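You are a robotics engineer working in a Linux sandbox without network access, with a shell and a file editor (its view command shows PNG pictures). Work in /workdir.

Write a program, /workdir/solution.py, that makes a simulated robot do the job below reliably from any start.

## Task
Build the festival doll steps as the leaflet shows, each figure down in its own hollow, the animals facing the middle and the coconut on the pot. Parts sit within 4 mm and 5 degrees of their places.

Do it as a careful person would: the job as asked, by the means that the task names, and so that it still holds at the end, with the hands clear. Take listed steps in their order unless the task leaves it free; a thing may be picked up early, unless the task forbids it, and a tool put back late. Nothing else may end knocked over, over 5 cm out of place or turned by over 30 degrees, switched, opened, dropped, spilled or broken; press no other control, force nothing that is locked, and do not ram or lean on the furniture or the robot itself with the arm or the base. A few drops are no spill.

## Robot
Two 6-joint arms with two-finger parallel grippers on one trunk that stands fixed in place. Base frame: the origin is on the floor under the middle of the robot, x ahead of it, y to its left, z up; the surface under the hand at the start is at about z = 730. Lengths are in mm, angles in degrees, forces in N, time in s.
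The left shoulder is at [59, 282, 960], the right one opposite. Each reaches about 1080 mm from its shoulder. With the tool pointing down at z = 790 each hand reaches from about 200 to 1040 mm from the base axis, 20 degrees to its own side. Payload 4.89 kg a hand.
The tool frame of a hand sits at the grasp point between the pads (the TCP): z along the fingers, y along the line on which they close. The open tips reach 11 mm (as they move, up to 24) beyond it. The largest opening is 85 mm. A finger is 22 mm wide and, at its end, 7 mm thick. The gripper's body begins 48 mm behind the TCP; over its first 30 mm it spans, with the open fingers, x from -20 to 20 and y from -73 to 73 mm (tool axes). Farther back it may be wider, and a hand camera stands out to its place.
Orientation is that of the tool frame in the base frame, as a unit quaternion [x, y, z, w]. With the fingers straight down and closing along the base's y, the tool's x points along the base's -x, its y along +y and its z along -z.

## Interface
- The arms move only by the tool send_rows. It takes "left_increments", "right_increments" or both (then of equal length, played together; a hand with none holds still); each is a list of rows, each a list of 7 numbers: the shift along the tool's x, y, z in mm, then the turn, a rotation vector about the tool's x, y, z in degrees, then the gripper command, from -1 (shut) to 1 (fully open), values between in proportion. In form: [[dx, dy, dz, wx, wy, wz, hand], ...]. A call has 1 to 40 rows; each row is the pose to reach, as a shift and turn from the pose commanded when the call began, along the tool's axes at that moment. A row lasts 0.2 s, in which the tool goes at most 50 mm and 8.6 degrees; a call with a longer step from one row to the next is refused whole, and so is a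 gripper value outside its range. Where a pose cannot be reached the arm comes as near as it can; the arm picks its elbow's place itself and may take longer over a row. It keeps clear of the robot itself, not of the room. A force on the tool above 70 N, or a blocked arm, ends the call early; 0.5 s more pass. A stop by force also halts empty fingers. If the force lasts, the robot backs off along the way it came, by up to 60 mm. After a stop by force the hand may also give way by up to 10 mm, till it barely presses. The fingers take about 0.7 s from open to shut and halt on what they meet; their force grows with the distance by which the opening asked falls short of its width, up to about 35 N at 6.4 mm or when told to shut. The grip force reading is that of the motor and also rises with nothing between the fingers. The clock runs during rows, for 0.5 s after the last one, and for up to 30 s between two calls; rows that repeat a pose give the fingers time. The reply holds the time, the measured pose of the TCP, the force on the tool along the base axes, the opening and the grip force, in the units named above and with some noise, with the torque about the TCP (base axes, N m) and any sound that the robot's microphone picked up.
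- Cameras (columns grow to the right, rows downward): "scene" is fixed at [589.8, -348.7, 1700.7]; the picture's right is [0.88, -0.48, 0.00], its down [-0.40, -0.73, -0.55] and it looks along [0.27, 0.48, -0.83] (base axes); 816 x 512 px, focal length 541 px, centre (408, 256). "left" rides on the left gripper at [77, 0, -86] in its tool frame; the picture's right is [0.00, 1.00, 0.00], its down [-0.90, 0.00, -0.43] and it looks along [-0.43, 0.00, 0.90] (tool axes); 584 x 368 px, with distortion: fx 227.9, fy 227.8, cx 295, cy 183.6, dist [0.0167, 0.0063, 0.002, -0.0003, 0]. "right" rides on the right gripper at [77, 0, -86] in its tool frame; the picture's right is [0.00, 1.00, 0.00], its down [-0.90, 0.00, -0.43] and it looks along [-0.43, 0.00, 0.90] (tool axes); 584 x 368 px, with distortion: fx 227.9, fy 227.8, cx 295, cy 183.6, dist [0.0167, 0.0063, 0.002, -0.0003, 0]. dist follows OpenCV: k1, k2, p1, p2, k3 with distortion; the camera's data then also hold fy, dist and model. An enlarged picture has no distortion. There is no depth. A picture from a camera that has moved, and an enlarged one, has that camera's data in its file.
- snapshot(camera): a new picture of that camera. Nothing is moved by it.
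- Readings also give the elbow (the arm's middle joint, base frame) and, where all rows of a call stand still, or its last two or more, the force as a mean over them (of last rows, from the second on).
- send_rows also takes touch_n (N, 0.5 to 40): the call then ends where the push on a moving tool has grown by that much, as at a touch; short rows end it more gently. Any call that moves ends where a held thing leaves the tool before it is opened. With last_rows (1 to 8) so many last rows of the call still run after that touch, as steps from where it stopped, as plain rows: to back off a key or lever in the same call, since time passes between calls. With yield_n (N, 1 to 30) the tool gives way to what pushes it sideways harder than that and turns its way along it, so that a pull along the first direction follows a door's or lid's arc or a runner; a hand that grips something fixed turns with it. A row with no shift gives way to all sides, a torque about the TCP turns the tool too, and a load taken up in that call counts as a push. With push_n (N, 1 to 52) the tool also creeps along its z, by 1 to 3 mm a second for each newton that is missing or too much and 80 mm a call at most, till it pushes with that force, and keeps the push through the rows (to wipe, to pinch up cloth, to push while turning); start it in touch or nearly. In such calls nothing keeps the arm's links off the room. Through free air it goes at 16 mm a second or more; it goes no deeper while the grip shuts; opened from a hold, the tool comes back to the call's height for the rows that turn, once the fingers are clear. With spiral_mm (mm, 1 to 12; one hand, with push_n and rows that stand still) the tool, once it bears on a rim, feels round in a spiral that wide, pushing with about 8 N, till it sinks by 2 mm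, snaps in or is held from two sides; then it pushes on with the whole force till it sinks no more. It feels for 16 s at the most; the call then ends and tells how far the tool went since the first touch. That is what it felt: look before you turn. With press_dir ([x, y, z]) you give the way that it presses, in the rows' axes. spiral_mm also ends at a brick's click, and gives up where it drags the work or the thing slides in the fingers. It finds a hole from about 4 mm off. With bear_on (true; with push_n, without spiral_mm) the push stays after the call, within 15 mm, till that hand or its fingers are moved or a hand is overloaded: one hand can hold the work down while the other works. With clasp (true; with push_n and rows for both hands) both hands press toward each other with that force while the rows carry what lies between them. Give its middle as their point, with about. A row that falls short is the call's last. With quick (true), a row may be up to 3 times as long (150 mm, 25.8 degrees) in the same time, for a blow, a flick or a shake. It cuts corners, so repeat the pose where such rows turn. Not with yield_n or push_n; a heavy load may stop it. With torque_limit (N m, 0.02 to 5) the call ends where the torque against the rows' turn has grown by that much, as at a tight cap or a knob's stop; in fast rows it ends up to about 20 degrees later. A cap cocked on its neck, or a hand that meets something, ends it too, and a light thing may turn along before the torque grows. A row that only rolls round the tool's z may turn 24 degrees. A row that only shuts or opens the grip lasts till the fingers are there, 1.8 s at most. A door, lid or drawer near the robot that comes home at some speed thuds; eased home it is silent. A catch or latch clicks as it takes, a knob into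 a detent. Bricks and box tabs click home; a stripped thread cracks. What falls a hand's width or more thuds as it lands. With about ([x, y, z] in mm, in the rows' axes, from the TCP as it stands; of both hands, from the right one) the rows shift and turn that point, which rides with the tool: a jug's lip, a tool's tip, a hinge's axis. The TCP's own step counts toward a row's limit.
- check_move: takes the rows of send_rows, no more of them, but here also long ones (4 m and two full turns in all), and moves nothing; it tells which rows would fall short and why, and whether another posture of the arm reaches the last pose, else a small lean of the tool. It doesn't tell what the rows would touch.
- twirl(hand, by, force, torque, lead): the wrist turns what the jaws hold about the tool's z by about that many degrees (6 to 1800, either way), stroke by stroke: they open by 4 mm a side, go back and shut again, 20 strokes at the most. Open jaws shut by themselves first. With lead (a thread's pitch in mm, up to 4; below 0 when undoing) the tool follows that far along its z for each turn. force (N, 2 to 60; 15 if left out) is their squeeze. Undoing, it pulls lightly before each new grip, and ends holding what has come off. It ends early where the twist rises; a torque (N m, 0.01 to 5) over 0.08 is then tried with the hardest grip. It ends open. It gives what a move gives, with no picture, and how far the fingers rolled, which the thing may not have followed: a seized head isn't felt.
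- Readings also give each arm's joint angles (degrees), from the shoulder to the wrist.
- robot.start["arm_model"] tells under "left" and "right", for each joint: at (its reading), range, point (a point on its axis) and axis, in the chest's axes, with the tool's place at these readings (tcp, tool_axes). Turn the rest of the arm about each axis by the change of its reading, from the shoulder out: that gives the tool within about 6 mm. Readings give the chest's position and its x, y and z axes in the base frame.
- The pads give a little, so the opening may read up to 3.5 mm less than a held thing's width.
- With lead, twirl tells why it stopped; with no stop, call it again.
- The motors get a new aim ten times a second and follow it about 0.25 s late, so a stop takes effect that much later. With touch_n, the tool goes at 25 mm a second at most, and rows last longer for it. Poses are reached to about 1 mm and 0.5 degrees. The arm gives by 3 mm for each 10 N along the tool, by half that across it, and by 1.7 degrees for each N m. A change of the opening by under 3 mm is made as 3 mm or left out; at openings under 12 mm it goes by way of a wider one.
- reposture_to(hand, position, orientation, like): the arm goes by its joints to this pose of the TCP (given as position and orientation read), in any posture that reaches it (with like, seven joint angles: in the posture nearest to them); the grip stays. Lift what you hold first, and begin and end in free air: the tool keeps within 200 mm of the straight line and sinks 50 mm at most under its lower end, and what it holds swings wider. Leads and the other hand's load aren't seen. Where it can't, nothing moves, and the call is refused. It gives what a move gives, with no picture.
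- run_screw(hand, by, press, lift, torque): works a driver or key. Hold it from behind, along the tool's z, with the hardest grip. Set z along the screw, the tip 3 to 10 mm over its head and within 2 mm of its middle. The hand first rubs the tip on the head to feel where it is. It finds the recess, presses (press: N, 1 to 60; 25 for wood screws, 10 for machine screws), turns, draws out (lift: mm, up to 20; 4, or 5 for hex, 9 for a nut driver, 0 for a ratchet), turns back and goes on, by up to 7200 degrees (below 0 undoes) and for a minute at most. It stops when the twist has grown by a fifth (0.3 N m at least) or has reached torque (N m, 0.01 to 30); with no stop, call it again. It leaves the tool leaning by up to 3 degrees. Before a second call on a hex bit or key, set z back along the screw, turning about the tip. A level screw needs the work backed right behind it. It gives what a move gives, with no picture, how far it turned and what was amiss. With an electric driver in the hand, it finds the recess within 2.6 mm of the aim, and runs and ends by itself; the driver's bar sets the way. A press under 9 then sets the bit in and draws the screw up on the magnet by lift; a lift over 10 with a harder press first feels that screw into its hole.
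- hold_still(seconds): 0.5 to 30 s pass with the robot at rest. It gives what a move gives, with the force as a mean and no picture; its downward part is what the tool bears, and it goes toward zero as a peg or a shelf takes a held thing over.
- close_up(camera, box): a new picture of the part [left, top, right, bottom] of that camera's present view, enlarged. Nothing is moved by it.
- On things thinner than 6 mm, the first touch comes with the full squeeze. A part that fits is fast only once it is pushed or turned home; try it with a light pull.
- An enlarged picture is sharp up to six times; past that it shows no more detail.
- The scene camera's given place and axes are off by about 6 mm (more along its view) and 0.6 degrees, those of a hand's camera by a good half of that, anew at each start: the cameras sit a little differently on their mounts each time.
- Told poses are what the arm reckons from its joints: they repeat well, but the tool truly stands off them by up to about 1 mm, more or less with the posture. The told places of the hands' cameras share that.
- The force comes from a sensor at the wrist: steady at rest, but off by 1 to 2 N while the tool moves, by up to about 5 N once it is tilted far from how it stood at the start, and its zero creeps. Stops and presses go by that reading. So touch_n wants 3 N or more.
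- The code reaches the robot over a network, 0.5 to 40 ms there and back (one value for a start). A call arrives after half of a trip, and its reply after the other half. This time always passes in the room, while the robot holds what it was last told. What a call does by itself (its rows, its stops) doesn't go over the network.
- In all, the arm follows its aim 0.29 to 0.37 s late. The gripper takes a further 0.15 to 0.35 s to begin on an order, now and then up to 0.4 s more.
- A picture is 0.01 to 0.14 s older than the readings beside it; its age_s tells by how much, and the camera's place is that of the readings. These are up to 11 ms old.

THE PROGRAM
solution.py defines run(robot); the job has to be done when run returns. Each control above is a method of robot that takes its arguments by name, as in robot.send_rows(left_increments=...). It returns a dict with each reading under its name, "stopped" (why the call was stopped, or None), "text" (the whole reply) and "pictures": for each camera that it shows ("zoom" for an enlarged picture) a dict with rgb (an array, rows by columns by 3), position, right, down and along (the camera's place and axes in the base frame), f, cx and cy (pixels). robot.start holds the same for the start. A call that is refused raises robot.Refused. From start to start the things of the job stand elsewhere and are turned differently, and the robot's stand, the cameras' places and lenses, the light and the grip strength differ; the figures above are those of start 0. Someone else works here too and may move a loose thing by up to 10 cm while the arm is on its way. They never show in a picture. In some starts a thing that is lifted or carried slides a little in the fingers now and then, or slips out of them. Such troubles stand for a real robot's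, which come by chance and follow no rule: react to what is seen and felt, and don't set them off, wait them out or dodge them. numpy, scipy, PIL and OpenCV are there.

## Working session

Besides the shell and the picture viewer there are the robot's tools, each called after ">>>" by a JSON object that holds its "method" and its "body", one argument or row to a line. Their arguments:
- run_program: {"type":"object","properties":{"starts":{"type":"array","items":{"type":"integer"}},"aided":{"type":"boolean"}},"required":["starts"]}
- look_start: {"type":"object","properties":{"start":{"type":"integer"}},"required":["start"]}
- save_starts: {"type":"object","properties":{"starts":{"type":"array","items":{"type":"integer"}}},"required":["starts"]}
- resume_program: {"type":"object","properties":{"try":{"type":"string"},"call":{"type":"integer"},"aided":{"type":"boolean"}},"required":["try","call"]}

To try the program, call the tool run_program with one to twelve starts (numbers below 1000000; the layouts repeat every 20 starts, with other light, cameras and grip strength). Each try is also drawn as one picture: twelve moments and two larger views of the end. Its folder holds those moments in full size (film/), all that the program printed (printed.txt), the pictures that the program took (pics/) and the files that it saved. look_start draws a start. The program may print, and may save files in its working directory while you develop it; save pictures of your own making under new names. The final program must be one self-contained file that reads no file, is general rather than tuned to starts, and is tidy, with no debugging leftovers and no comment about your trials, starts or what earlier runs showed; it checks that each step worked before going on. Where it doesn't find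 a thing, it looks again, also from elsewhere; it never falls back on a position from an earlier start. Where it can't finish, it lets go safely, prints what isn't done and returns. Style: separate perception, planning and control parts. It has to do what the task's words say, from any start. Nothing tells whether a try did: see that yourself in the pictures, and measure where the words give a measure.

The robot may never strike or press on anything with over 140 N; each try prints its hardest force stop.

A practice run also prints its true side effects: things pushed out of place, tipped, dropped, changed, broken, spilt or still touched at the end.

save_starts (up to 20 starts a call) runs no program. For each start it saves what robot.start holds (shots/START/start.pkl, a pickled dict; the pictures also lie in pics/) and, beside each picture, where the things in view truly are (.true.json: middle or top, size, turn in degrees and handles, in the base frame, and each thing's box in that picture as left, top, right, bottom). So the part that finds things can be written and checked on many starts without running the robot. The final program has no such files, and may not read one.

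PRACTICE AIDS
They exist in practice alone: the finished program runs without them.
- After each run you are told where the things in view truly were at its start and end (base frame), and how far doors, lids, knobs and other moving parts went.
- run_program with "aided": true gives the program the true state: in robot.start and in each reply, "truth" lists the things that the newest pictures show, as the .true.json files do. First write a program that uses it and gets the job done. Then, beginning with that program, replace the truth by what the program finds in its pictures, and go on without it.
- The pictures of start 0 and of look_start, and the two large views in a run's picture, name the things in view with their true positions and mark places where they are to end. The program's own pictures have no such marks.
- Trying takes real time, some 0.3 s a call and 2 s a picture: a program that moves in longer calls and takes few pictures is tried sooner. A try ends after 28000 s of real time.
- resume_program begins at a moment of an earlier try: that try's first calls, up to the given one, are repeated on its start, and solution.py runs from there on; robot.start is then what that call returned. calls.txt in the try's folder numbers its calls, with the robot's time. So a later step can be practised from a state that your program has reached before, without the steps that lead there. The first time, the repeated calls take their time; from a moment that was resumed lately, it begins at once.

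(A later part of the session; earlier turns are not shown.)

>>> {"method": "run_program", "body": {
  "starts": [80,81,82,83,84,85,86,87,88,89]
}}

```text
start 80: the program ran to its end; ended at 904 s after 387 calls; force stops 0; side effects: none; picture: runs/025_start80/film.png
truly, at the start (base frame, mm): grooved stand base middle [839.0, 234.0, 739.0], turned -87.0 degrees; stepped side middle [911.0, 527.0, 805.0], turned -88.0 degrees; stepped side middle [950.0, 529.0, 805.0], turned -88.0 degrees; patterned apron middle [872.0, 526.0, 752.0], turned -88.0 degrees; painted arch middle [986.0, -69.0, 795.0], turned -82.0 degrees; stand tread middle [674.0, 517.0, 743.0], turned -88.0 degrees; stand tread middle [748.0, 521.0, 743.0], turned -88.0 degrees; stand tread middle [822.0, 524.0, 743.0], turned -88.0 degrees; toy parrot middle [894.0, -81.0, 764.0], turned 8.0 degrees; toy pot middle [731.0, -164.0, 756.0], turned -82.0 degrees; toy parrot middle [789.0, 26.0, 764.0], turned 8.0 degrees; toy elephant middle [822.0, -212.0, 761.0], turned -172.0 degrees; toy tower middle [888.0, -21.0, 767.0], turned -82.0 degrees; toy elephant middle [705.0, 14.0, 761.0], turned -172.0 degrees; toy cow middle [809.0, -93.0, 765.0], turned 8.0 degrees; toy drum middle [715.0, -45.0, 761.0], turned -82.0 degrees
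truly, at the end (base frame, mm): grooved stand base middle [805.0, 232.0, 739.0], turned -87.0 degrees; stepped side middle [824.0, 331.0, 802.0], turned 3.0 degrees; stepped side middle [834.0, 135.0, 802.0], turned 3.0 degrees; patterned apron middle [752.0, 228.0, 763.0], turned -87.0 degrees; painted arch middle [903.0, 237.0, 889.0], turned -87.0 degrees; stand tread middle [766.0, 230.0, 783.0], turned -87.0 degrees; stand tread middle [818.0, 232.0, 823.0], turned -87.0 degrees; stand tread middle [869.0, 235.0, 863.0], turned -87.0 degrees; toy parrot middle [867.0, 298.0, 889.0], turned -87.0 degrees; toy pot middle [869.0, 235.0, 881.0], turned -65.0 degrees; toy parrot middle [872.0, 173.0, 889.0], turned 95.0 degrees; toy elephant middle [820.0, 174.0, 846.0], turned 91.0 degrees; toy tower middle [818.0, 232.0, 852.0], turned -86.0 degrees; toy elephant middle [815.0, 290.0, 846.0], turned -86.0 degrees; toy cow middle [762.0, 288.0, 810.0], turned -88.0 degrees; toy drum middle [766.0, 229.0, 806.0], turned -89.0 degrees
left elephant: the elephant slipped out of the fingers
right lamp: the lamp is not where it was
The doll steps are built.

start 81: the program ran to its end; ended at 745 s after 329 calls; force stops 0; side effects: none; picture: runs/025_start81/film.png
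truly, at the start (base frame, mm): grooved stand base middle [852.0, 209.0, 739.0], turned -89.0 degrees; stepped side middle [904.0, 505.0, 805.0], turned -87.0 degrees; stepped side middle [943.0, 507.0, 805.0], turned -87.0 degrees; patterned apron middle [865.0, 503.0, 752.0], turned -87.0 degrees; painted arch middle [961.0, -83.0, 795.0], turned -87.0 degrees; stand tread middle [668.0, 493.0, 743.0], turned -87.0 degrees; stand tread middle [742.0, 497.0, 743.0], turned -87.0 degrees; stand tread middle [816.0, 500.0, 743.0], turned -87.0 degrees; toy parrot middle [869.0, -87.0, 764.0], turned 3.0 degrees; toy pot middle [699.0, -155.0, 756.0], turned -87.0 degrees; toy parrot middle [774.0, 29.0, 764.0], turned 3.0 degrees; toy elephant middle [785.0, -211.0, 761.0], turned -177.0 degrees; toy tower middle [869.0, -27.0, 767.0], turned -87.0 degrees; toy elephant middle [689.0, 25.0, 761.0], turned -177.0 degrees; toy cow middle [783.0, -91.0, 765.0], turned 3.0 degrees; toy drum middle [694.0, -35.0, 761.0], turned -87.0 degrees
truly, at the end (base frame, mm): grooved stand base middle [852.0, 209.0, 739.0], turned -89.0 degrees; stepped side middle [875.0, 308.0, 802.0], turned 1.0 degrees; stepped side middle [879.0, 112.0, 802.0], turned 1.0 degrees; patterned apron middle [800.0, 207.0, 763.0], turned -89.0 degrees; painted arch middle [951.0, 211.0, 889.0], turned -89.0 degrees; stand tread middle [814.0, 208.0, 783.0], turned -89.0 degrees; stand tread middle [866.0, 209.0, 823.0], turned -89.0 degrees; stand tread middle [918.0, 210.0, 863.0], turned -89.0 degrees; toy parrot middle [917.0, 273.0, 889.0], turned -88.0 degrees; toy pot middle [918.0, 210.0, 881.0], turned -97.0 degrees; toy parrot middle [919.0, 148.0, 889.0], turned 93.0 degrees;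 toy elephant middle [866.0, 152.0, 846.0], turned 90.0 degrees; toy tower middle [865.0, 210.0, 852.0], turned -90.0 degrees; toy elephant middle [865.0, 267.0, 846.0], turned -88.0 degrees; toy cow middle [816.0, 150.0, 810.0], turned 92.0 degrees; toy drum middle [815.0, 208.0, 806.0], turned -85.0 degrees
The doll steps are built.

start 82: the program ran to its end; ended at 743 s after 337 calls; force stops 0; side effects: none; picture: runs/025_start82/film.png
truly, at the start (base frame, mm): grooved stand base middle [855.0, 229.0, 739.0], turned -80.0 degrees; stepped side middle [906.0, 537.0, 805.0], turned -90.0 degrees; stepped side middle [945.0, 537.0, 805.0], turned -90.0 degrees; patterned apron middle [867.0, 537.0, 752.0], turned -90.0 degrees; painted arch middle [972.0, -101.0, 795.0], turned -91.0 degrees; stand tread middle [669.0, 536.0, 743.0], turned -90.0 degrees; stand tread middle [743.0, 536.0, 743.0], turned -90.0 degrees; stand tread middle [817.0, 537.0, 743.0], turned -90.0 degrees; toy parrot middle [880.0, -99.0, 764.0], turned -1.0 degrees; toy pot middle [706.0, -156.0, 756.0], turned -91.0 degrees; toy parrot middle [793.0, 22.0, 764.0], turned -1.0 degrees; toy elephant middle [789.0, -218.0, 761.0], turned 179.0 degrees; toy tower middle [883.0, -39.0, 767.0], turned -91.0 degrees; toy elephant middle [708.0, 24.0, 761.0], turned 179.0 degrees; toy cow middle [794.0, -98.0, 765.0], turned -1.0 degrees; toy drum middle [708.0, -36.0, 761.0], turned -91.0 degrees
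truly, at the end (base frame, mm): grooved stand base middle [856.0, 229.0, 739.0], turned -80.0 degrees; stepped side middle [862.0, 330.0, 802.0], turned 10.0 degrees; stepped side middle [897.0, 137.0, 802.0], turned 10.0 degrees; patterned apron middle [803.0, 220.0, 763.0], turned -80.0 degrees; painted arch middle [953.0, 246.0, 889.0], turned -80.0 degrees; stand tread middle [818.0, 222.0, 783.0], turned -80.0 degrees; stand tread middle [869.0, 232.0, 823.0], turned -80.0 degrees; stand tread middle [920.0, 240.0, 863.0], turned -80.0 degrees; toy parrot middle [909.0, 302.0, 889.0], turned -80.0 degrees; toy pot middle [921.0, 240.0, 881.0], turned -83.0 degrees; toy parrot middle [931.0, 178.0, 889.0], turned 102.0 degrees; toy elephant middle [858.0, 289.0, 846.0], turned -78.0 degrees; toy tower middle [870.0, 232.0, 852.0], turned -79.0 degrees; toy elephant middle [879.0, 174.0, 846.0], turned 99.0 degrees; toy cow middle [808.0, 280.0, 810.0], turned -80.0 degrees; toy drum middle [818.0, 223.0, 806.0], turned -95.0 degrees
The doll steps are built.

start 83: the program ran to its end; ended at 752 s after 336 calls; force stops 0; side effects: none; picture: runs/025_start83/film.png
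truly, at the start (base frame, mm): grooved stand base middle [858.0, 236.0, 739.0], turned -91.0 degrees; stepped side middle [898.0, 518.0, 805.0], turned -89.0 degrees; stepped side middle [937.0, 518.0, 805.0], turned -89.0 degrees; patterned apron middle [859.0, 517.0, 752.0], turned -89.0 degrees; painted arch middle [950.0, -93.0, 795.0], turned -93.0 degrees; stand tread middle [661.0, 514.0, 743.0], turned -89.0 degrees; stand tread middle [735.0, 515.0, 743.0], turned -89.0 degrees; stand tread middle [809.0, 516.0, 743.0], turned -89.0 degrees; toy parrot middle [858.0, -87.0, 764.0], turned -3.0 degrees; toy pot middle [682.0, -137.0, 756.0], turned -93.0 degrees; toy parrot middle [776.0, 38.0, 764.0], turned -3.0 degrees; toy elephant middle [762.0, -202.0, 761.0], turned 177.0 degrees; toy tower middle [864.0, -27.0, 767.0], turned -93.0 degrees; toy elephant middle [691.0, 43.0, 761.0], turned 177.0 degrees; toy cow middle [773.0, -82.0, 765.0], turned -3.0 degrees; toy drum middle [689.0, -17.0, 761.0], turned -93.0 degrees
truly, at the end (base frame, mm): grooved stand base middle [832.0, 237.0, 739.0], turned -91.0 degrees; stepped side middle [858.0, 335.0, 802.0], turned -1.0 degrees; stepped side middle [855.0, 139.0, 802.0], turned -1.0 degrees; patterned apron middle [779.0, 238.0, 763.0], turned -91.0 degrees; painted arch middle [931.0, 235.0, 889.0], turned -91.0 degrees; stand tread middle [793.0, 238.0, 783.0], turned -91.0 degrees; stand tread middle [845.0, 237.0, 823.0], turned -91.0 degrees; stand tread middle [897.0, 236.0, 863.0], turned -91.0 degrees; toy parrot middle [899.0, 298.0, 889.0], turned -92.0 degrees; toy pot middle [897.0, 236.0, 881.0], turned -65.0 degrees; toy parrot middle [895.0, 174.0, 889.0], turned 90.0 degrees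; toy elephant middle [846.0, 296.0, 846.0], turned -90.0 degrees; toy tower middle [844.0, 237.0, 852.0], turned -91.0 degrees; toy elephant middle [843.0, 179.0, 846.0], turned 88.0 degrees; toy cow middle [794.0, 297.0, 810.0], turned -92.0 degrees; toy drum middle [794.0, 238.0, 806.0], turned -81.0 degrees
The doll steps are built.

start 84: the program ran to its end; ended at 808 s after 356 calls; force stops 0; side effects: none; picture: runs/025_start84/film.png
truly, at the start (base frame, mm): grooved stand base middle [837.0, 223.0, 739.0], turned -86.0 degrees; stepped side middle [917.0, 510.0, 805.0], turned -95.0 degrees; stepped side middle [956.0, 507.0, 805.0], turned -95.0 degrees; patterned apron middle [878.0, 514.0, 752.0], turned -95.0 degrees; painted arch middle [990.0, -114.0, 795.0], turned -98.0 degrees; stand tread middle [681.0, 531.0, 743.0], turned -95.0 degrees; stand tread middle [754.0, 525.0, 743.0], turned -95.0 degrees; stand tread middle [828.0, 518.0, 743.0], turned -95.0 degrees; toy parrot middle [899.0, -102.0, 764.0], turned -8.0 degrees; toy pot middle [719.0, -139.0, 756.0], turned -98.0 degrees; toy parrot middle [825.0, 29.0, 764.0], turned -8.0 degrees; toy elephant middle [794.0, -209.0, 761.0], turned 172.0 degrees; toy tower middle [908.0, -43.0, 767.0], turned -98.0 degrees; toy elephant middle [741.0, 40.0, 761.0], turned 172.0 degrees; toy cow middle [813.0, -91.0, 765.0], turned -8.0 degrees; toy drum middle [735.0, -20.0, 761.0], turned -98.0 degrees
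truly, at the end (base frame, mm): grooved stand base middle [837.0, 223.0, 739.0], turned -86.0 degrees; stepped side middle [855.0, 322.0, 802.0], turned 4.0 degrees; stepped side middle [869.0, 126.0, 802.0], turned 4.0 degrees; patterned apron middle [785.0, 218.0, 763.0], turned -86.0 degrees; painted arch middle [936.0, 229.0, 889.0], turned -86.0 degrees; stand tread middle [799.0, 220.0, 783.0], turned -86.0 degrees; stand tread middle [851.0, 224.0, 823.0], turned -86.0 degrees; stand tread middle [903.0, 227.0, 863.0], turned -86.0 degrees; toy parrot middle [898.0, 290.0, 889.0], turned -86.0 degrees; toy pot middle [903.0, 227.0, 881.0], turned -89.0 degrees; toy parrot middle [907.0, 166.0, 889.0], turned 95.0 degrees; toy elephant middle [854.0, 166.0, 846.0], turned 92.0 degrees; toy tower middle [852.0, 224.0, 852.0], turned -87.0 degrees; toy elephant middle [846.0, 282.0, 846.0], turned -85.0 degrees; toy cow middle [794.0, 277.0, 810.0], turned -86.0 degrees; toy drum middle [800.0, 220.0, 806.0], turned -99.0 degrees
The doll steps are built.

start 85: the program ran to its end; ended at 765 s after 328 calls; force stops 0; side effects: none; picture: runs/025_start85/film.png
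truly, at the start (base frame, mm): grooved stand base middle [794.0, 228.0, 739.0], turned -88.0 degrees; stepped side middle [909.0, 540.0, 805.0], turned -94.0 degrees; stepped side middle [947.0, 537.0, 805.0], turned -94.0 degrees; patterned apron middle [870.0, 543.0, 752.0], turned -94.0 degrees; painted arch middle [950.0, -71.0, 795.0], turned -87.0 degrees; stand tread middle [672.0, 557.0, 743.0], turned -94.0 degrees; stand tread middle [746.0, 552.0, 743.0], turned -94.0 degrees; stand tread middle [820.0, 546.0, 743.0], turned -94.0 degrees; toy parrot middle [858.0, -76.0, 764.0], turned 3.0 degrees; toy pot middle [688.0, -144.0, 756.0], turned -87.0 degrees; toy parrot middle [762.0, 40.0, 764.0], turned 3.0 degrees; toy elephant middle [774.0, -200.0, 761.0], turned -177.0 degrees; toy tower middle [857.0, -16.0, 767.0], turned -87.0 degrees; toy elephant middle [677.0, 35.0, 761.0], turned -177.0 degrees; toy cow middle [772.0, -80.0, 765.0], turned 3.0 degrees; toy drum middle [682.0, -25.0, 761.0], turned -87.0 degrees
truly, at the end (base frame, mm): grooved stand base middle [794.0, 228.0, 739.0], turned -88.0 degrees; stepped side middle [815.0, 327.0, 802.0], turned 2.0 degrees; stepped side middle [820.0, 131.0, 802.0], turned 2.0 degrees; patterned apron middle [741.0, 226.0, 763.0], turned -88.0 degrees; painted arch middle [892.0, 231.0, 889.0], turned -88.0 degrees; stand tread middle [755.0, 227.0, 783.0], turned -89.0 degrees; stand tread middle [807.0, 228.0, 823.0], turned -89.0 degrees; stand tread middle [858.0, 229.0, 863.0], turned -88.0 degrees; toy parrot middle [857.0, 292.0, 889.0], turned -88.0 degrees; toy pot middle [859.0, 229.0, 881.0], turned -103.0 degrees; toy parrot middle [859.0, 168.0, 889.0], turned 93.0 degrees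; toy elephant middle [805.0, 287.0, 846.0], turned -88.0 degrees; toy tower middle [807.0, 229.0, 852.0], turned -88.0 degrees; toy elephant middle [809.0, 170.0, 846.0], turned 90.0 degrees; toy cow middle [755.0, 170.0, 810.0], turned 91.0 degrees; toy drum middle [755.0, 227.0, 806.0], turned -77.0 degrees
The doll steps are built.

start 86: the program ran to its end; ended at 754 s after 330 calls; force stops 0; side effects: none; picture: runs/025_start86/film.png
truly, at the start (base frame, mm): grooved stand base middle [819.0, 222.0, 739.0], turned -90.0 degrees; stepped side middle [902.0, 529.0, 805.0], turned -94.0 degrees; stepped side middle [940.0, 526.0, 805.0], turned -94.0 degrees; patterned apron middle [863.0, 532.0, 752.0], turned -94.0 degrees; painted arch middle [973.0, -72.0, 795.0], turned -79.0 degrees; stand tread middle [665.0, 546.0, 743.0], turned -94.0 degrees; stand tread middle [739.0, 541.0, 743.0], turned -94.0 degrees; stand tread middle [813.0, 536.0, 743.0], turned -94.0 degrees; toy parrot middle [882.0, -89.0, 764.0], turned 11.0 degrees; toy pot middle [724.0, -181.0, 756.0], turned -79.0 degrees; toy parrot middle [771.0, 11.0, 764.0], turned 11.0 degrees; toy elephant middle [817.0, -224.0, 761.0], turned -169.0 degrees; toy tower middle [873.0, -30.0, 767.0], turned -79.0 degrees; toy elephant middle [688.0, -5.0, 761.0], turned -169.0 degrees; toy cow middle [798.0, -106.0, 765.0], turned 11.0 degrees; toy drum middle [701.0, -63.0, 761.0], turned -79.0 degrees
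truly, at the end (base frame, mm): grooved stand base middle [820.0, 222.0, 739.0], turned -90.0 degrees; stepped side middle [844.0, 320.0, 802.0], turned 0.0 degrees; stepped side middle [845.0, 124.0, 802.0], turned 0.0 degrees; patterned apron middle [767.0, 221.0, 763.0], turned -90.0 degrees; painted arch middle [918.0, 222.0, 889.0], turned -90.0 degrees; stand tread middle [781.0, 222.0, 783.0], turned -90.0 degrees; stand tread middle [885.0, 222.0, 863.0], turned -90.0 degrees; stand tread middle [834.0, 222.0, 823.0], turned -90.0 degrees; toy parrot middle [885.0, 159.0, 889.0], turned 92.0 degrees; toy pot middle [885.0, 222.0, 881.0], turned -93.0 degrees; toy parrot middle [885.0, 284.0, 889.0], turned -92.0 degrees; toy elephant middle [833.0, 280.0, 846.0], turned -89.0 degrees; toy tower middle [833.0, 222.0, 852.0], turned -90.0 degrees; toy elephant middle [833.0, 164.0, 846.0], turned 89.0 degrees; toy cow middle [782.0, 280.0, 810.0], turned -89.0 degrees; toy drum middle [782.0, 222.0, 806.0], turned -75.0 degrees
The doll steps are built.

start 87: the program ran to its end; ended at 801 s after 354 calls; force stops 0; side effects: none; picture: runs/025_start87/film.png
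truly, at the start (base frame, mm): grooved stand base middle [807.0, 231.0, 739.0], turned -92.0 degrees; stepped side middle [912.0, 549.0, 805.0], turned -94.0 degrees; stepped side middle [951.0, 546.0, 805.0], turned -94.0 degrees; patterned apron middle [873.0, 552.0, 752.0], turned -94.0 degrees; painted arch middle [953.0, -112.0, 795.0], turned -93.0 degrees; stand tread middle [675.0, 568.0, 743.0], turned -94.0 degrees; stand tread middle [749.0, 562.0, 743.0], turned -94.0 degrees; stand tread middle [823.0, 556.0, 743.0], turned -94.0 degrees; toy parrot middle [861.0, -107.0, 764.0], turned -3.0 degrees; toy pot middle [685.0, -157.0, 756.0], turned -93.0 degrees; toy parrot middle [778.0, 18.0, 764.0], turned -3.0 degrees; toy elephant middle [765.0, -222.0, 761.0], turned 177.0 degrees; toy tower middle [867.0, -47.0, 767.0], turned -93.0 degrees; toy elephant middle [693.0, 22.0, 761.0], turned 177.0 degrees; toy cow middle [775.0, -102.0, 765.0], turned -3.0 degrees; toy drum middle [692.0, -38.0, 761.0], turned -93.0 degrees
truly, at the end (base frame, mm): grooved stand base middle [804.0, 230.0, 739.0], turned -93.0 degrees; stepped side middle [833.0, 327.0, 802.0], turned -3.0 degrees; stepped side middle [823.0, 131.0, 802.0], turned -3.0 degrees; patterned apron middle [751.0, 232.0, 763.0], turned -93.0 degrees; painted arch middle [902.0, 225.0, 889.0], turned -93.0 degrees; stand tread middle [765.0, 232.0, 783.0], turned -93.0 degrees; stand tread middle [868.0, 227.0, 863.0], turned -93.0 degrees; stand tread middle [817.0, 229.0, 823.0], turned -93.0 degrees; toy parrot middle [866.0, 164.0, 889.0], turned 86.0 degrees; toy pot middle [869.0, 226.0, 881.0], turned -68.0 degrees; toy parrot middle [871.0, 288.0, 889.0], turned -95.0 degrees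; toy elephant middle [815.0, 171.0, 846.0], turned 86.0 degrees; toy tower middle [818.0, 230.0, 852.0], turned -93.0 degrees; toy elephant middle [821.0, 287.0, 846.0], turned -91.0 degrees; toy cow middle [761.0, 174.0, 810.0], turned 87.0 degrees; toy drum middle [765.0, 232.0, 806.0], turned -98.0 degrees
right elephant: the elephant is not where it was
right cow: the cow does not sit right
The doll steps are built.

start 88: the program ran to its end; ended at 2416 s after 750 calls; force stops 0; side effects: none; picture: runs/025_start88/film.png
truly, at the start (base frame, mm): grooved stand base middle [849.0, 217.0, 739.0], turned -93.0 degrees; stepped side middle [903.0, 509.0, 805.0], turned -87.0 degrees; stepped side middle [942.0, 511.0, 805.0], turned -87.0 degrees; patterned apron middle [864.0, 507.0, 752.0], turned -87.0 degrees; painted arch middle [959.0, -93.0, 795.0], turned -91.0 degrees; stand tread middle [666.0, 498.0, 743.0], turned -87.0 degrees; stand tread middle [740.0, 502.0, 743.0], turned -87.0 degrees; stand tread middle [814.0, 505.0, 743.0], turned -87.0 degrees; toy parrot middle [867.0, -91.0, 764.0], turned -1.0 degrees; toy pot middle [693.0, -149.0, 756.0], turned -91.0 degrees; toy parrot middle [778.0, 30.0, 764.0], turned -1.0 degrees; toy elephant middle [775.0, -210.0, 761.0], turned 179.0 degrees; toy tower middle [870.0, -31.0, 767.0], turned -91.0 degrees; toy elephant middle [694.0, 31.0, 761.0], turned 179.0 degrees; toy cow middle [781.0, -90.0, 765.0], turned -1.0 degrees; toy drum middle [695.0, -29.0, 761.0], turned -91.0 degrees
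truly, at the end (base frame, mm): grooved stand base middle [825.0, 218.0, 739.0], turned -93.0 degrees; stepped side middle [854.0, 314.0, 802.0], turned -3.0 degrees; stepped side middle [844.0, 119.0, 802.0], turned -3.0 degrees; patterned apron middle [773.0, 220.0, 763.0], turned -93.0 degrees; painted arch middle [923.0, 213.0, 889.0], turned -93.0 degrees; stand tread middle [838.0, 217.0, 823.0], turned -93.0 degrees; stand tread middle [890.0, 214.0, 863.0], turned -93.0 degrees; stand tread middle [786.0, 220.0, 783.0], turned -93.0 degrees; toy parrot middle [893.0, 277.0, 889.0], turned -93.0 degrees; toy pot middle [889.0, 213.0, 881.0], turned -94.0 degrees; toy parrot middle [886.0, 152.0, 889.0], turned 89.0 degrees; toy elephant middle [841.0, 275.0, 846.0], turned -91.0 degrees; toy tower middle [838.0, 217.0, 852.0], turned -94.0 degrees; toy elephant middle [835.0, 159.0, 846.0], turned 86.0 degrees; toy cow middle [783.0, 162.0, 810.0], turned 87.0 degrees; toy drum middle [786.0, 219.0, 806.0], turned -90.0 degrees
low tread: the tread slipped out of the fingers
basket: the basket slipped out of the fingers
Not done: basket

start 89: the program ran to its end; ended at 800 s after 352 calls; force stops 0; side effects: none; picture: runs/025_start89/film.png
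truly, at the start (base frame, mm): grooved stand base middle [863.0, 226.0, 739.0], turned -93.0 degrees; stepped side middle [917.0, 530.0, 805.0], turned -98.0 degrees; stepped side middle [955.0, 525.0, 805.0], turned -98.0 degrees; patterned apron middle [878.0, 536.0, 752.0], turned -98.0 degrees; painted arch middle [956.0, -70.0, 795.0], turned -85.0 degrees; stand tread middle [682.0, 562.0, 743.0], turned -98.0 degrees; stand tread middle [755.0, 552.0, 743.0], turned -98.0 degrees; stand tread middle [828.0, 542.0, 743.0], turned -98.0 degrees; toy parrot middle [865.0, -78.0, 764.0], turned 5.0 degrees; toy pot middle [697.0, -153.0, 756.0], turned -85.0 degrees; toy parrot middle [765.0, 34.0, 764.0], turned 5.0 degrees; toy elephant middle [785.0, -205.0, 761.0], turned -175.0 degrees; toy tower middle [862.0, -18.0, 767.0], turned -85.0 degrees; toy elephant middle [680.0, 27.0, 761.0], turned -175.0 degrees; toy cow middle [779.0, -85.0, 765.0], turned 5.0 degrees; toy drum middle [687.0, -33.0, 761.0], turned -85.0 degrees
truly, at the end (base frame, mm): grooved stand base middle [819.0, 229.0, 739.0], turned -93.0 degrees; stepped side middle [849.0, 325.0, 802.0], turned -3.0 degrees; stepped side middle [838.0, 129.0, 802.0], turned -3.0 degrees; patterned apron middle [766.0, 232.0, 763.0], turned -93.0 degrees; painted arch middle [917.0, 223.0, 889.0], turned -93.0 degrees; stand tread middle [781.0, 231.0, 783.0], turned -93.0 degrees; stand tread middle [832.0, 228.0, 823.0], turned -94.0 degrees; stand tread middle [884.0, 225.0, 863.0], turned -93.0 degrees; toy parrot middle [880.0, 163.0, 889.0], turned 90.0 degrees; toy pot middle [885.0, 225.0, 881.0], turned -72.0 degrees; toy parrot middle [887.0, 286.0, 889.0], turned -94.0 degrees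; toy elephant middle [836.0, 286.0, 846.0], turned -93.0 degrees; toy tower middle [832.0, 228.0, 852.0], turned -94.0 degrees; toy elephant middle [829.0, 170.0, 846.0], turned 84.0 degrees; toy cow middle [783.0, 289.0, 810.0], turned -93.0 degrees; toy drum middle [781.0, 230.0, 806.0], turned -77.0 degrees
The doll steps are built.
```

View /workdir/runs/025_start88/film.png

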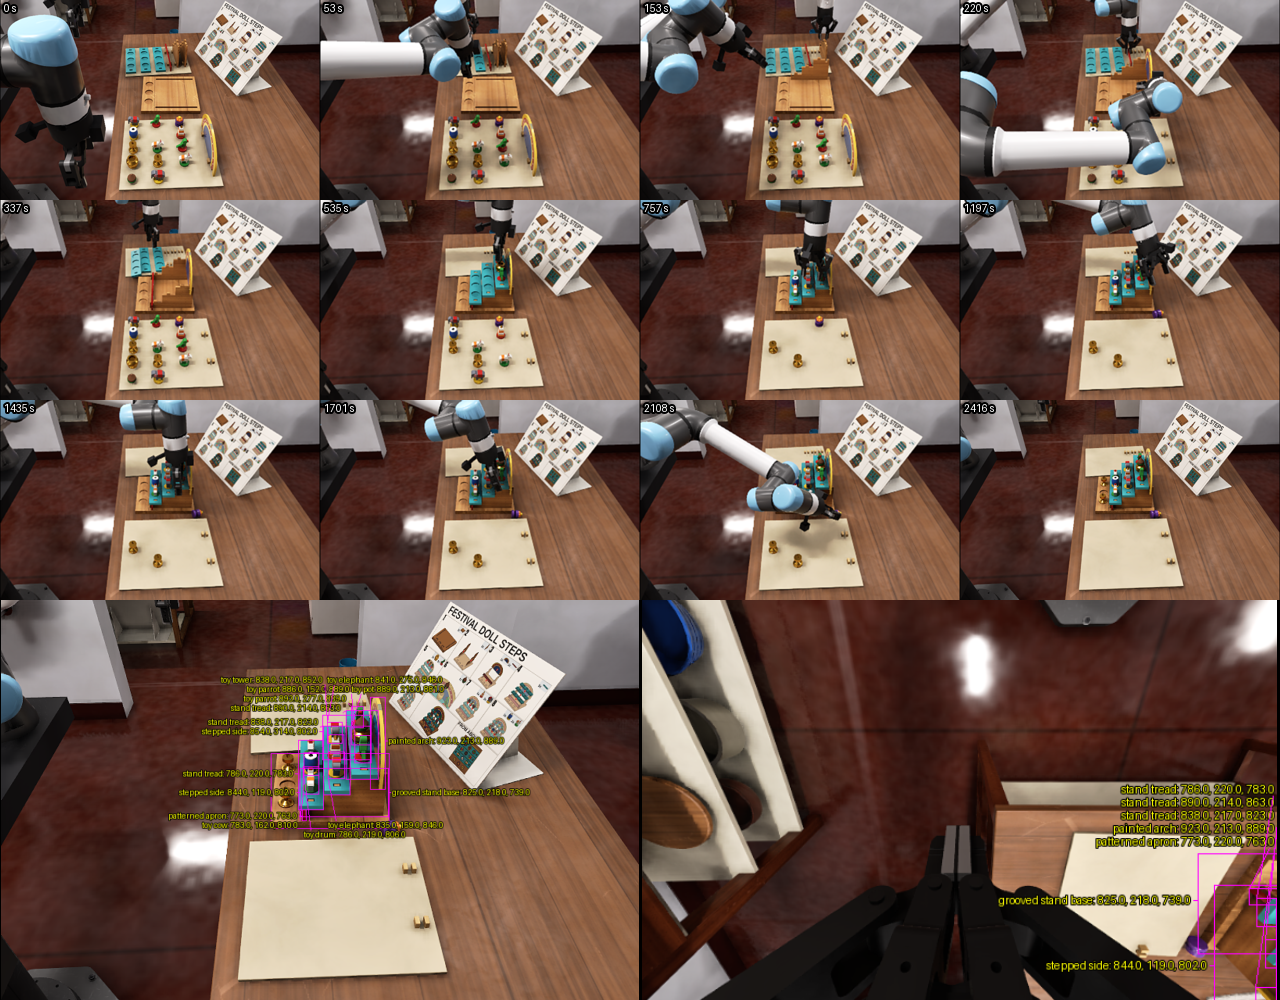

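```bash
cd /workdir; sed -n 325,440p runs/025_start88/calls.txt | cut -c1-110
```

```text
325 802.5 s close_up
326 807.0 s send_rows
327 807.1 s close_up
328 827.6 s send_rows
329 830.4 s send_rows
330 833.5 s send_rows
331 834.7 s send_rows
332 839.9 s send_rows
333 845.3 s send_rows
334 845.3 s close_up
335 848.9 s send_rows
336 848.9 s close_up
337 855.2 s send_rows
338 855.2 s close_up
339 869.1 s send_rows
340 869.2 s close_up
341 869.2 s close_up
342 869.3 s close_up
343 869.4 s close_up
344 872.3 s send_rows
345 872.3 s close_up
346 872.4 s close_up
347 872.5 s close_up
348 872.6 s close_up
349 904.7 s send_rows
350 904.8 s close_up
351 909.1 s send_rows
352 909.2 s close_up
353 913.7 s send_rows
354 913.7 s close_up
355 936.6 s send_rows
356 939.3 s send_rows
357 942.4 s send_rows
358 943.7 s send_rows
359 948.8 s send_rows
360 954.3 s send_rows
361 954.3 s close_up
362 956.9 s send_rows
363 956.9 s close_up
364 963.2 s send_rows
365 963.3 s close_up
366 977.1 s send_rows
367 977.1 s close_up
368 977.2 s close_up
369 977.3 s close_up
370 977.4 s close_up
371 980.3 s send_rows
372 980.3 s close_up
373 980.4 s close_up
374 980.5 s close_up
375 980.6 s close_up
376 1011.0 s send_rows
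377 1011.0 s close_up
378 1015.5 s send_rows
379 1015.5 s close_up
380 1020.1 s send_rows
381 1020.1 s close_up
382 1044.9 s send_rows
383 1047.6 s send_rows
384 1050.7 s send_rows
385 1052.0 s send_rows
386 1056.9 s send_rows
387 1062.6 s send_rows
388 1062.7 s close_up
389 1067.2 s send_rows
390 1067.3 s close_up
391 1074.3 s send_rows
392 1074.4 s close_up
393 1081.4 s send_rows
394 1083.6 s send_rows
395 1083.7 s close_up
396 1102.0 s send_rows
397 1102.1 s close_up
398 1102.1 s close_up
399 1102.2 s close_up
400 1102.3 s close_up
401 1105.0 s send_rows
402 1105.1 s close_up
403 1105.2 s close_up
404 1105.2 s close_up
405 1105.3 s close_up
406 1137.3 s send_rows
407 1137.4 s close_up
408 1141.9 s send_rows
409 1141.9 s close_up
410 1146.5 s send_rows
411 1146.5 s close_up
412 1172.0 s send_rows
413 1174.7 s send_rows
414 1177.8 s send_rows
415 1179.1 s send_rows
416 1184.2 s send_rows
417 1189.7 s send_rows
418 1189.8 s close_up
419 1192.3 s send_rows
420 1192.4 s close_up
421 1197.5 s send_rows
422 1197.5 s close_up
423 1213.7 s send_rows
424 1213.8 s close_up
425 1213.8 s close_up
426 1213.9 s close_up
427 1214.0 s close_up
428 1216.9 s send_rows
429 1217.0 s close_up
430 1217.0 s close_up
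431 1217.1 s close_up
432 1217.2 s close_up
433 1248.2 s send_rows
434 1248.2 s close_up
435 1252.7 s send_rows
436 1252.8 s close_up
437 1257.3 s send_rows
438 1257.3 s close_up
439 1282.5 s send_rows
440 1285.3 s send_rows
```

```bash
cd /workdir && ls runs/025_start88/pics/*.png | sed 's/.*\///' | awk -F_ '$1>=335 && $1<=440' | tr '\n' ' '; ls runs/025_start88; sed -n 295,325p runs/025_start88/calls.txt | tr '\n' ';'; sed -n 200,323p src/b_models.py
```

```text
335_zoom.png 339_zoom.png 340_zoom.png 345_zoom.png 346_zoom.png 353_zoom.png 354_zoom.png 355_zoom.png 356_zoom.png 358_zoom.png 359_zoom.png 360_zoom.png 361_zoom.png 364_zoom.png 366_zoom.png 368_zoom.png 376_zoom.png 378_zoom.png 380_zoom.png 382_zoom.png 383_zoom.png 384_zoom.png 385_zoom.png 387_zoom.png 388_zoom.png 389_zoom.png 390_zoom.png 393_zoom.png 395_zoom.png 397_zoom.png 405_zoom.png 407_zoom.png 409_zoom.png 411_zoom.png 412_zoom.png 413_zoom.png 414_zoom.png 416_zoom.png 417_zoom.png 418_zoom.png 419_zoom.png 422_zoom.png 424_zoom.png 426_zoom.png 433_zoom.png 436_zoom.png 438_zoom.png calls.txt
film
film.png
pics
printed.txt
solution.py
295 719.0 s close_up;296 719.1 s close_up;297 726.3 s send_rows;298 727.6 s send_rows;299 729.3 s send_rows;300 729.3 s close_up;301 729.4 s close_up;302 745.7 s send_rows;303 757.4 s send_rows;304 760.2 s send_rows;305 760.3 s close_up;306 761.2 s close_up;307 764.1 s send_rows;308 766.0 s send_rows;309 767.2 s send_rows;310 774.6 s send_rows;311 776.0 s hold_still;312 780.3 s send_rows;313 780.3 s close_up;314 780.4 s close_up;315 780.5 s close_up;316 780.5 s close_up;317 783.3 s send_rows;318 783.3 s close_up;319 783.4 s close_up;320 783.5 s close_up;321 783.5 s close_up;322 798.2 s send_rows;323 798.2 s close_up;324 802.5 s send_rows;325 802.5 s close_up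;    tilting: float = 35.0
    play: float = 16.0
    in_recess: bool = False


def fallen(points, width, depth, normal, closing, **more):
    """The pinches for a board that has fallen over, and lies with the normal up or down."""
    return [Pinch(point, width, (depth, depth - 3), tilts=(0, 15, 30), cost=10 + (point[1] / 60) ** 2,
                  lie=frame(np.c_[np.cross(closing, up), closing, up]), **more)
            for point in points for up in (normal, -normal)]


def toppled(height, x=0.0):
    """The pinches that only serve to move a figure that lies on its side: across its foot, and from end to end."""
    return [Pinch((0, 0, 4), 32.9, (4,), ALL_ROUND, (70, 90, 110, 130, 160), cost=9),
            Pinch((x, 0, height / 2), height, (3, 1, -2), tilts=tuple(range(0, 181, 15)), cost=18, lie=turn(X, 90), tilting=np.inf)]


@dataclass(eq=False)
class Kind:
    """A sort of thing. `fold` counts the turns about z that leave it alike (0: round); `entry` is how
    far it sinks at its place; `blocks` is how its blocks on the tray are turned; `swivel` is how far
    it may be turned from facing the robot."""
    name: str
    shape: Shape
    fold: int
    count: int = 1
    entry: float = HOLLOW_DEPTH
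    pinches: tuple = ()
    blocks: float = None
    swivel: float = 180.0

    @property
    def is_figure(self):
        return self.shape.radius < 60

    @property
    def spins(self):
        return [turn(Z, yaw) for yaw in np.arange(0, 360, 360 / (self.fold or len(ALL_ROUND)))]

    def rests(self):
        """The likely poses of such a thing after a fall onto a level top, upright first."""
        centre, corners = self.shape.balance, self.shape.corners
        faces = ConvexHull(corners).equations
        heights = -faces @ np.r_[centre, 1]
        tipped = unit(level(circle(0, 0, 0.12, 12), 1))
        poses = [np.eye(4)]
        for face, height in sorted(zip(faces, heights), key=lambda entry: entry[1]):
            pose = frame(Rotation.align_vectors([-Z], [face[:3]])[0].as_matrix(), -face[3] * Z)
            steady = ((centre - corners) @ pose[:3, :3].T @ tipped.T).max(0).min() > height + 0.01
            if steady and all((other @ spin)[2, :3] @ pose[2, :3] < 0.95 for other in poses for spin in self.spins):
                poses.append(pose)
        return poses[:5]


IN_HOLLOWS = dict(width=31.6, depths=(5.5,), tilts=(0,), in_recess=True)
UP_TO_LEVEL = tuple(range(0, 91, 10))

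BASE = Kind("base", base_shape(), 1, swivel=90, pinches=[Pinch((BASE_HOLLOW_X, y, BASE_HEIGHT), **IN_HOLLOWS) for y in (30, -30)])
SIDE = Kind("side", side_shape(), 1, 2, GROOVE_DEPTH, blocks=90, pinches=[
    *(Pinch((x, 0, z), 8, (14, 4), tilts=UP_TO_LEVEL, cost=cost) for x, z, cost in ((-8, 70, 0), (35, 108, 0.5), (65, 105, 1), (-55, 30, 2))),
    *fallen([(51.5, 0, 100)], 71, 2.3, Y, X), *fallen([(-63, 0, 26.7)], 53.5, 2.3, Y, Z)])
APRON = Kind("apron", apron_shape(), 2, 1, 30.5, blocks=0, pinches=[
    *(Pinch((0, y, 20), 7, (12, 4), (90, 270), UP_TO_LEVEL, abs(y) / 30) for y in (0, -35, 35)),
    *fallen([(0, y, 14.5) for y in (-65, 0, 65)], 29, 1.8, X, Z)])
ARCH = Kind("arch", arch_shape(), 1, 1, 26, blocks=0, pinches=[
    *(Pinch((0, 100 * np.cos(a), 30 + 70 * np.sin(a)), 7, (14, 5), (90, 270), UP_TO_LEVEL, abs(np.cos(a)))
      for a in np.radians(np.arange(15, 166, 15))),
    *fallen([(0, y, 0) for y in (-109.35, 109.35)], 13.3, 1.8, X, Y, play=2.4, in_recess=True)])
TREAD = Kind("tread", tread_shape(), 2, 3, 9.5, [
    Pinch((0, 0, 5.5), 50, (4.4,), (90, 270), (0,)), *(Pinch((0, y, TREAD_HEIGHT), cost=9, **IN_HOLLOWS) for y in (30, -30)),
    *fallen([(0, y, 5.5) for y in range(-105, 106, 35)], 50, 3.8, Z, X), *fallen([(0, y, 5.5) for y in (-84, -30, 30, 84)], 11, -6, X, Z)])
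PARROT = Kind("parrot", parrot_shape(), 1, 2, pinches=[
    Pinch((0, 0, 30), 14.8, (6,)), Pinch((1, 0, 37), 13.8, (5.5, 3), cost=1),
    Pinch((7.4, 0, 39.3), 21.4, (11, 4, 1, -2), (90, 270), cost=2, lie=turn(Y, 16)), *toppled(52, 3)])
ELEPHANT = Kind("elephant", elephant_shape(), 1, 2, pinches=[
    Pinch((-6, 0, 33), 16.4, (8, 4)), Pinch((1.6, 0, 31), 43.2, (8, 4, 1, -2), (90, 270), cost=2), *toppled(43.5, -5)])
COW = Kind("cow", cow_shape(), 1, 2, pinches=[
    Pinch((-6, 0, 29), 15, (6,)), Pinch((-8, 0, 33), 15, (5, 3), tilts=(20, 30, 40, 44, 60), cost=1),
    Pinch((1.8, 0, 31.2), 44.4, (8, 4, 1, -2), (90, 270), cost=4, lie=turn(Y, -10)), *toppled(41, -4)])
TOWER = Kind("tower", tower_shape(), 4, pinches=[Pinch((0, 0, 28), 21, (6, 2), (0, 90, 180, 270)), *toppled(59)])
DRUM = Kind("drum", drum_shape(), 0, pinches=[Pinch((0, 0, 26), 32, (9, 4), ALL_ROUND), *toppled(46)])
POT = Kind("pot", pot_shape(), 0, pinches=[Pinch((0, 0, 20), 39.5, (7, 4), ALL_ROUND), *toppled(37)[1:]])
LAMP = Kind("lamp", lamp_shape(), 0, 2, pinches=[Pinch((0, 0, 34), 26, (11, 5), ALL_ROUND), *toppled(51)])
BASKET = Kind("basket", basket_shape(), 6, pinches=[Pinch((0, 0, 21), 32, (8, 4), tuple(range(0, 360, 15))), *toppled(44)])
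COCONUT = Kind("coconut", coconut_shape(), 0, 1, 8, [
    Pinch((0, 0, 15), 26.6, (5, 3), ALL_ROUND), Pinch((0, 0, 24), 26.6, (9,), ALL_ROUND, (60, 70), cost=4),
    Pinch((0, 0, 22), 26.6, (7,), ALL_ROUND, (80, 90), cost=4), *toppled(35)[1:]])
BOARD_TRAY = Kind("tray of boards", tray_shape(270), 2)
FIGURE_TRAY = Kind("tray of figures", tray_shape(300), 2)
LEAFLET = Kind("leaflet", leaflet_shape(), 1, swivel=60)

KEPT_ON = {BOARD_TRAY: (TREAD, APRON, SIDE),
           FIGURE_TRAY: (ARCH, POT, LAMP, DRUM, BASKET, TOWER, ELEPHANT, PARROT, COW, COCONUT)}
PARTS = sum(KEPT_ON.values(), ())


@dataclass(eq=False)
class Place:
    """Where a thing belongs: its pose on the place that bears it, or on the base."""
    name: str
    kind: Kind
    offset: np.ndarray
    bearer: "Place" = None
    thing: "Thing" = None


def leaflet_places():
    """The places in the order of the leaflet's steps."""
    floor = BASE_HEIGHT - GROOVE_DEPTH
    places = [Place(f"{name} side", SIDE, shift(GROOVE_X, y, floor)) for name, y in (("left", GROOVE_Y), ("right", -GROOVE_Y))]
    places += [Place(kind.name, kind, shift(GROOVE_X + x, 0, floor + z)) for kind, (x, z) in ((ARCH, ARCH_SEAT), (APRON, APRON_SEAT))]
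    low, middle, top = (Place(f"{name} tread", TREAD, shift(GROOVE_X + x, 0, floor + z))
                        for name, (x, z) in zip(("low", "middle", "top"), SIDE_STEPS))
    places += [low, middle, top]
    for tread, centre, flank in ((top, POT, PARROT), (middle, TOWER, ELEPHANT), (low, DRUM, COW), (None, BASKET, LAMP)):
        row = shift(0, 0, TREAD_HEIGHT - HOLLOW_DEPTH) if tread else shift(BASE_HOLLOW_X, 0, BASE_HEIGHT - HOLLOW_DEPTH)
        inner = Place(centre.name, centre, row, tread)
        places += [inner] + [Place(f"{name} {flank.name}", flank, row @ shift(0, s * HOLLOW_PITCH) @ turn(Z, -90 * s), tread)
                             for name, s in (("left", 1), ("right", -1))]
        if centre is POT:
            places.append(Place("coconut", COCONUT, shift(0, 0, COCONUT_SEAT), inner))
    return places
```

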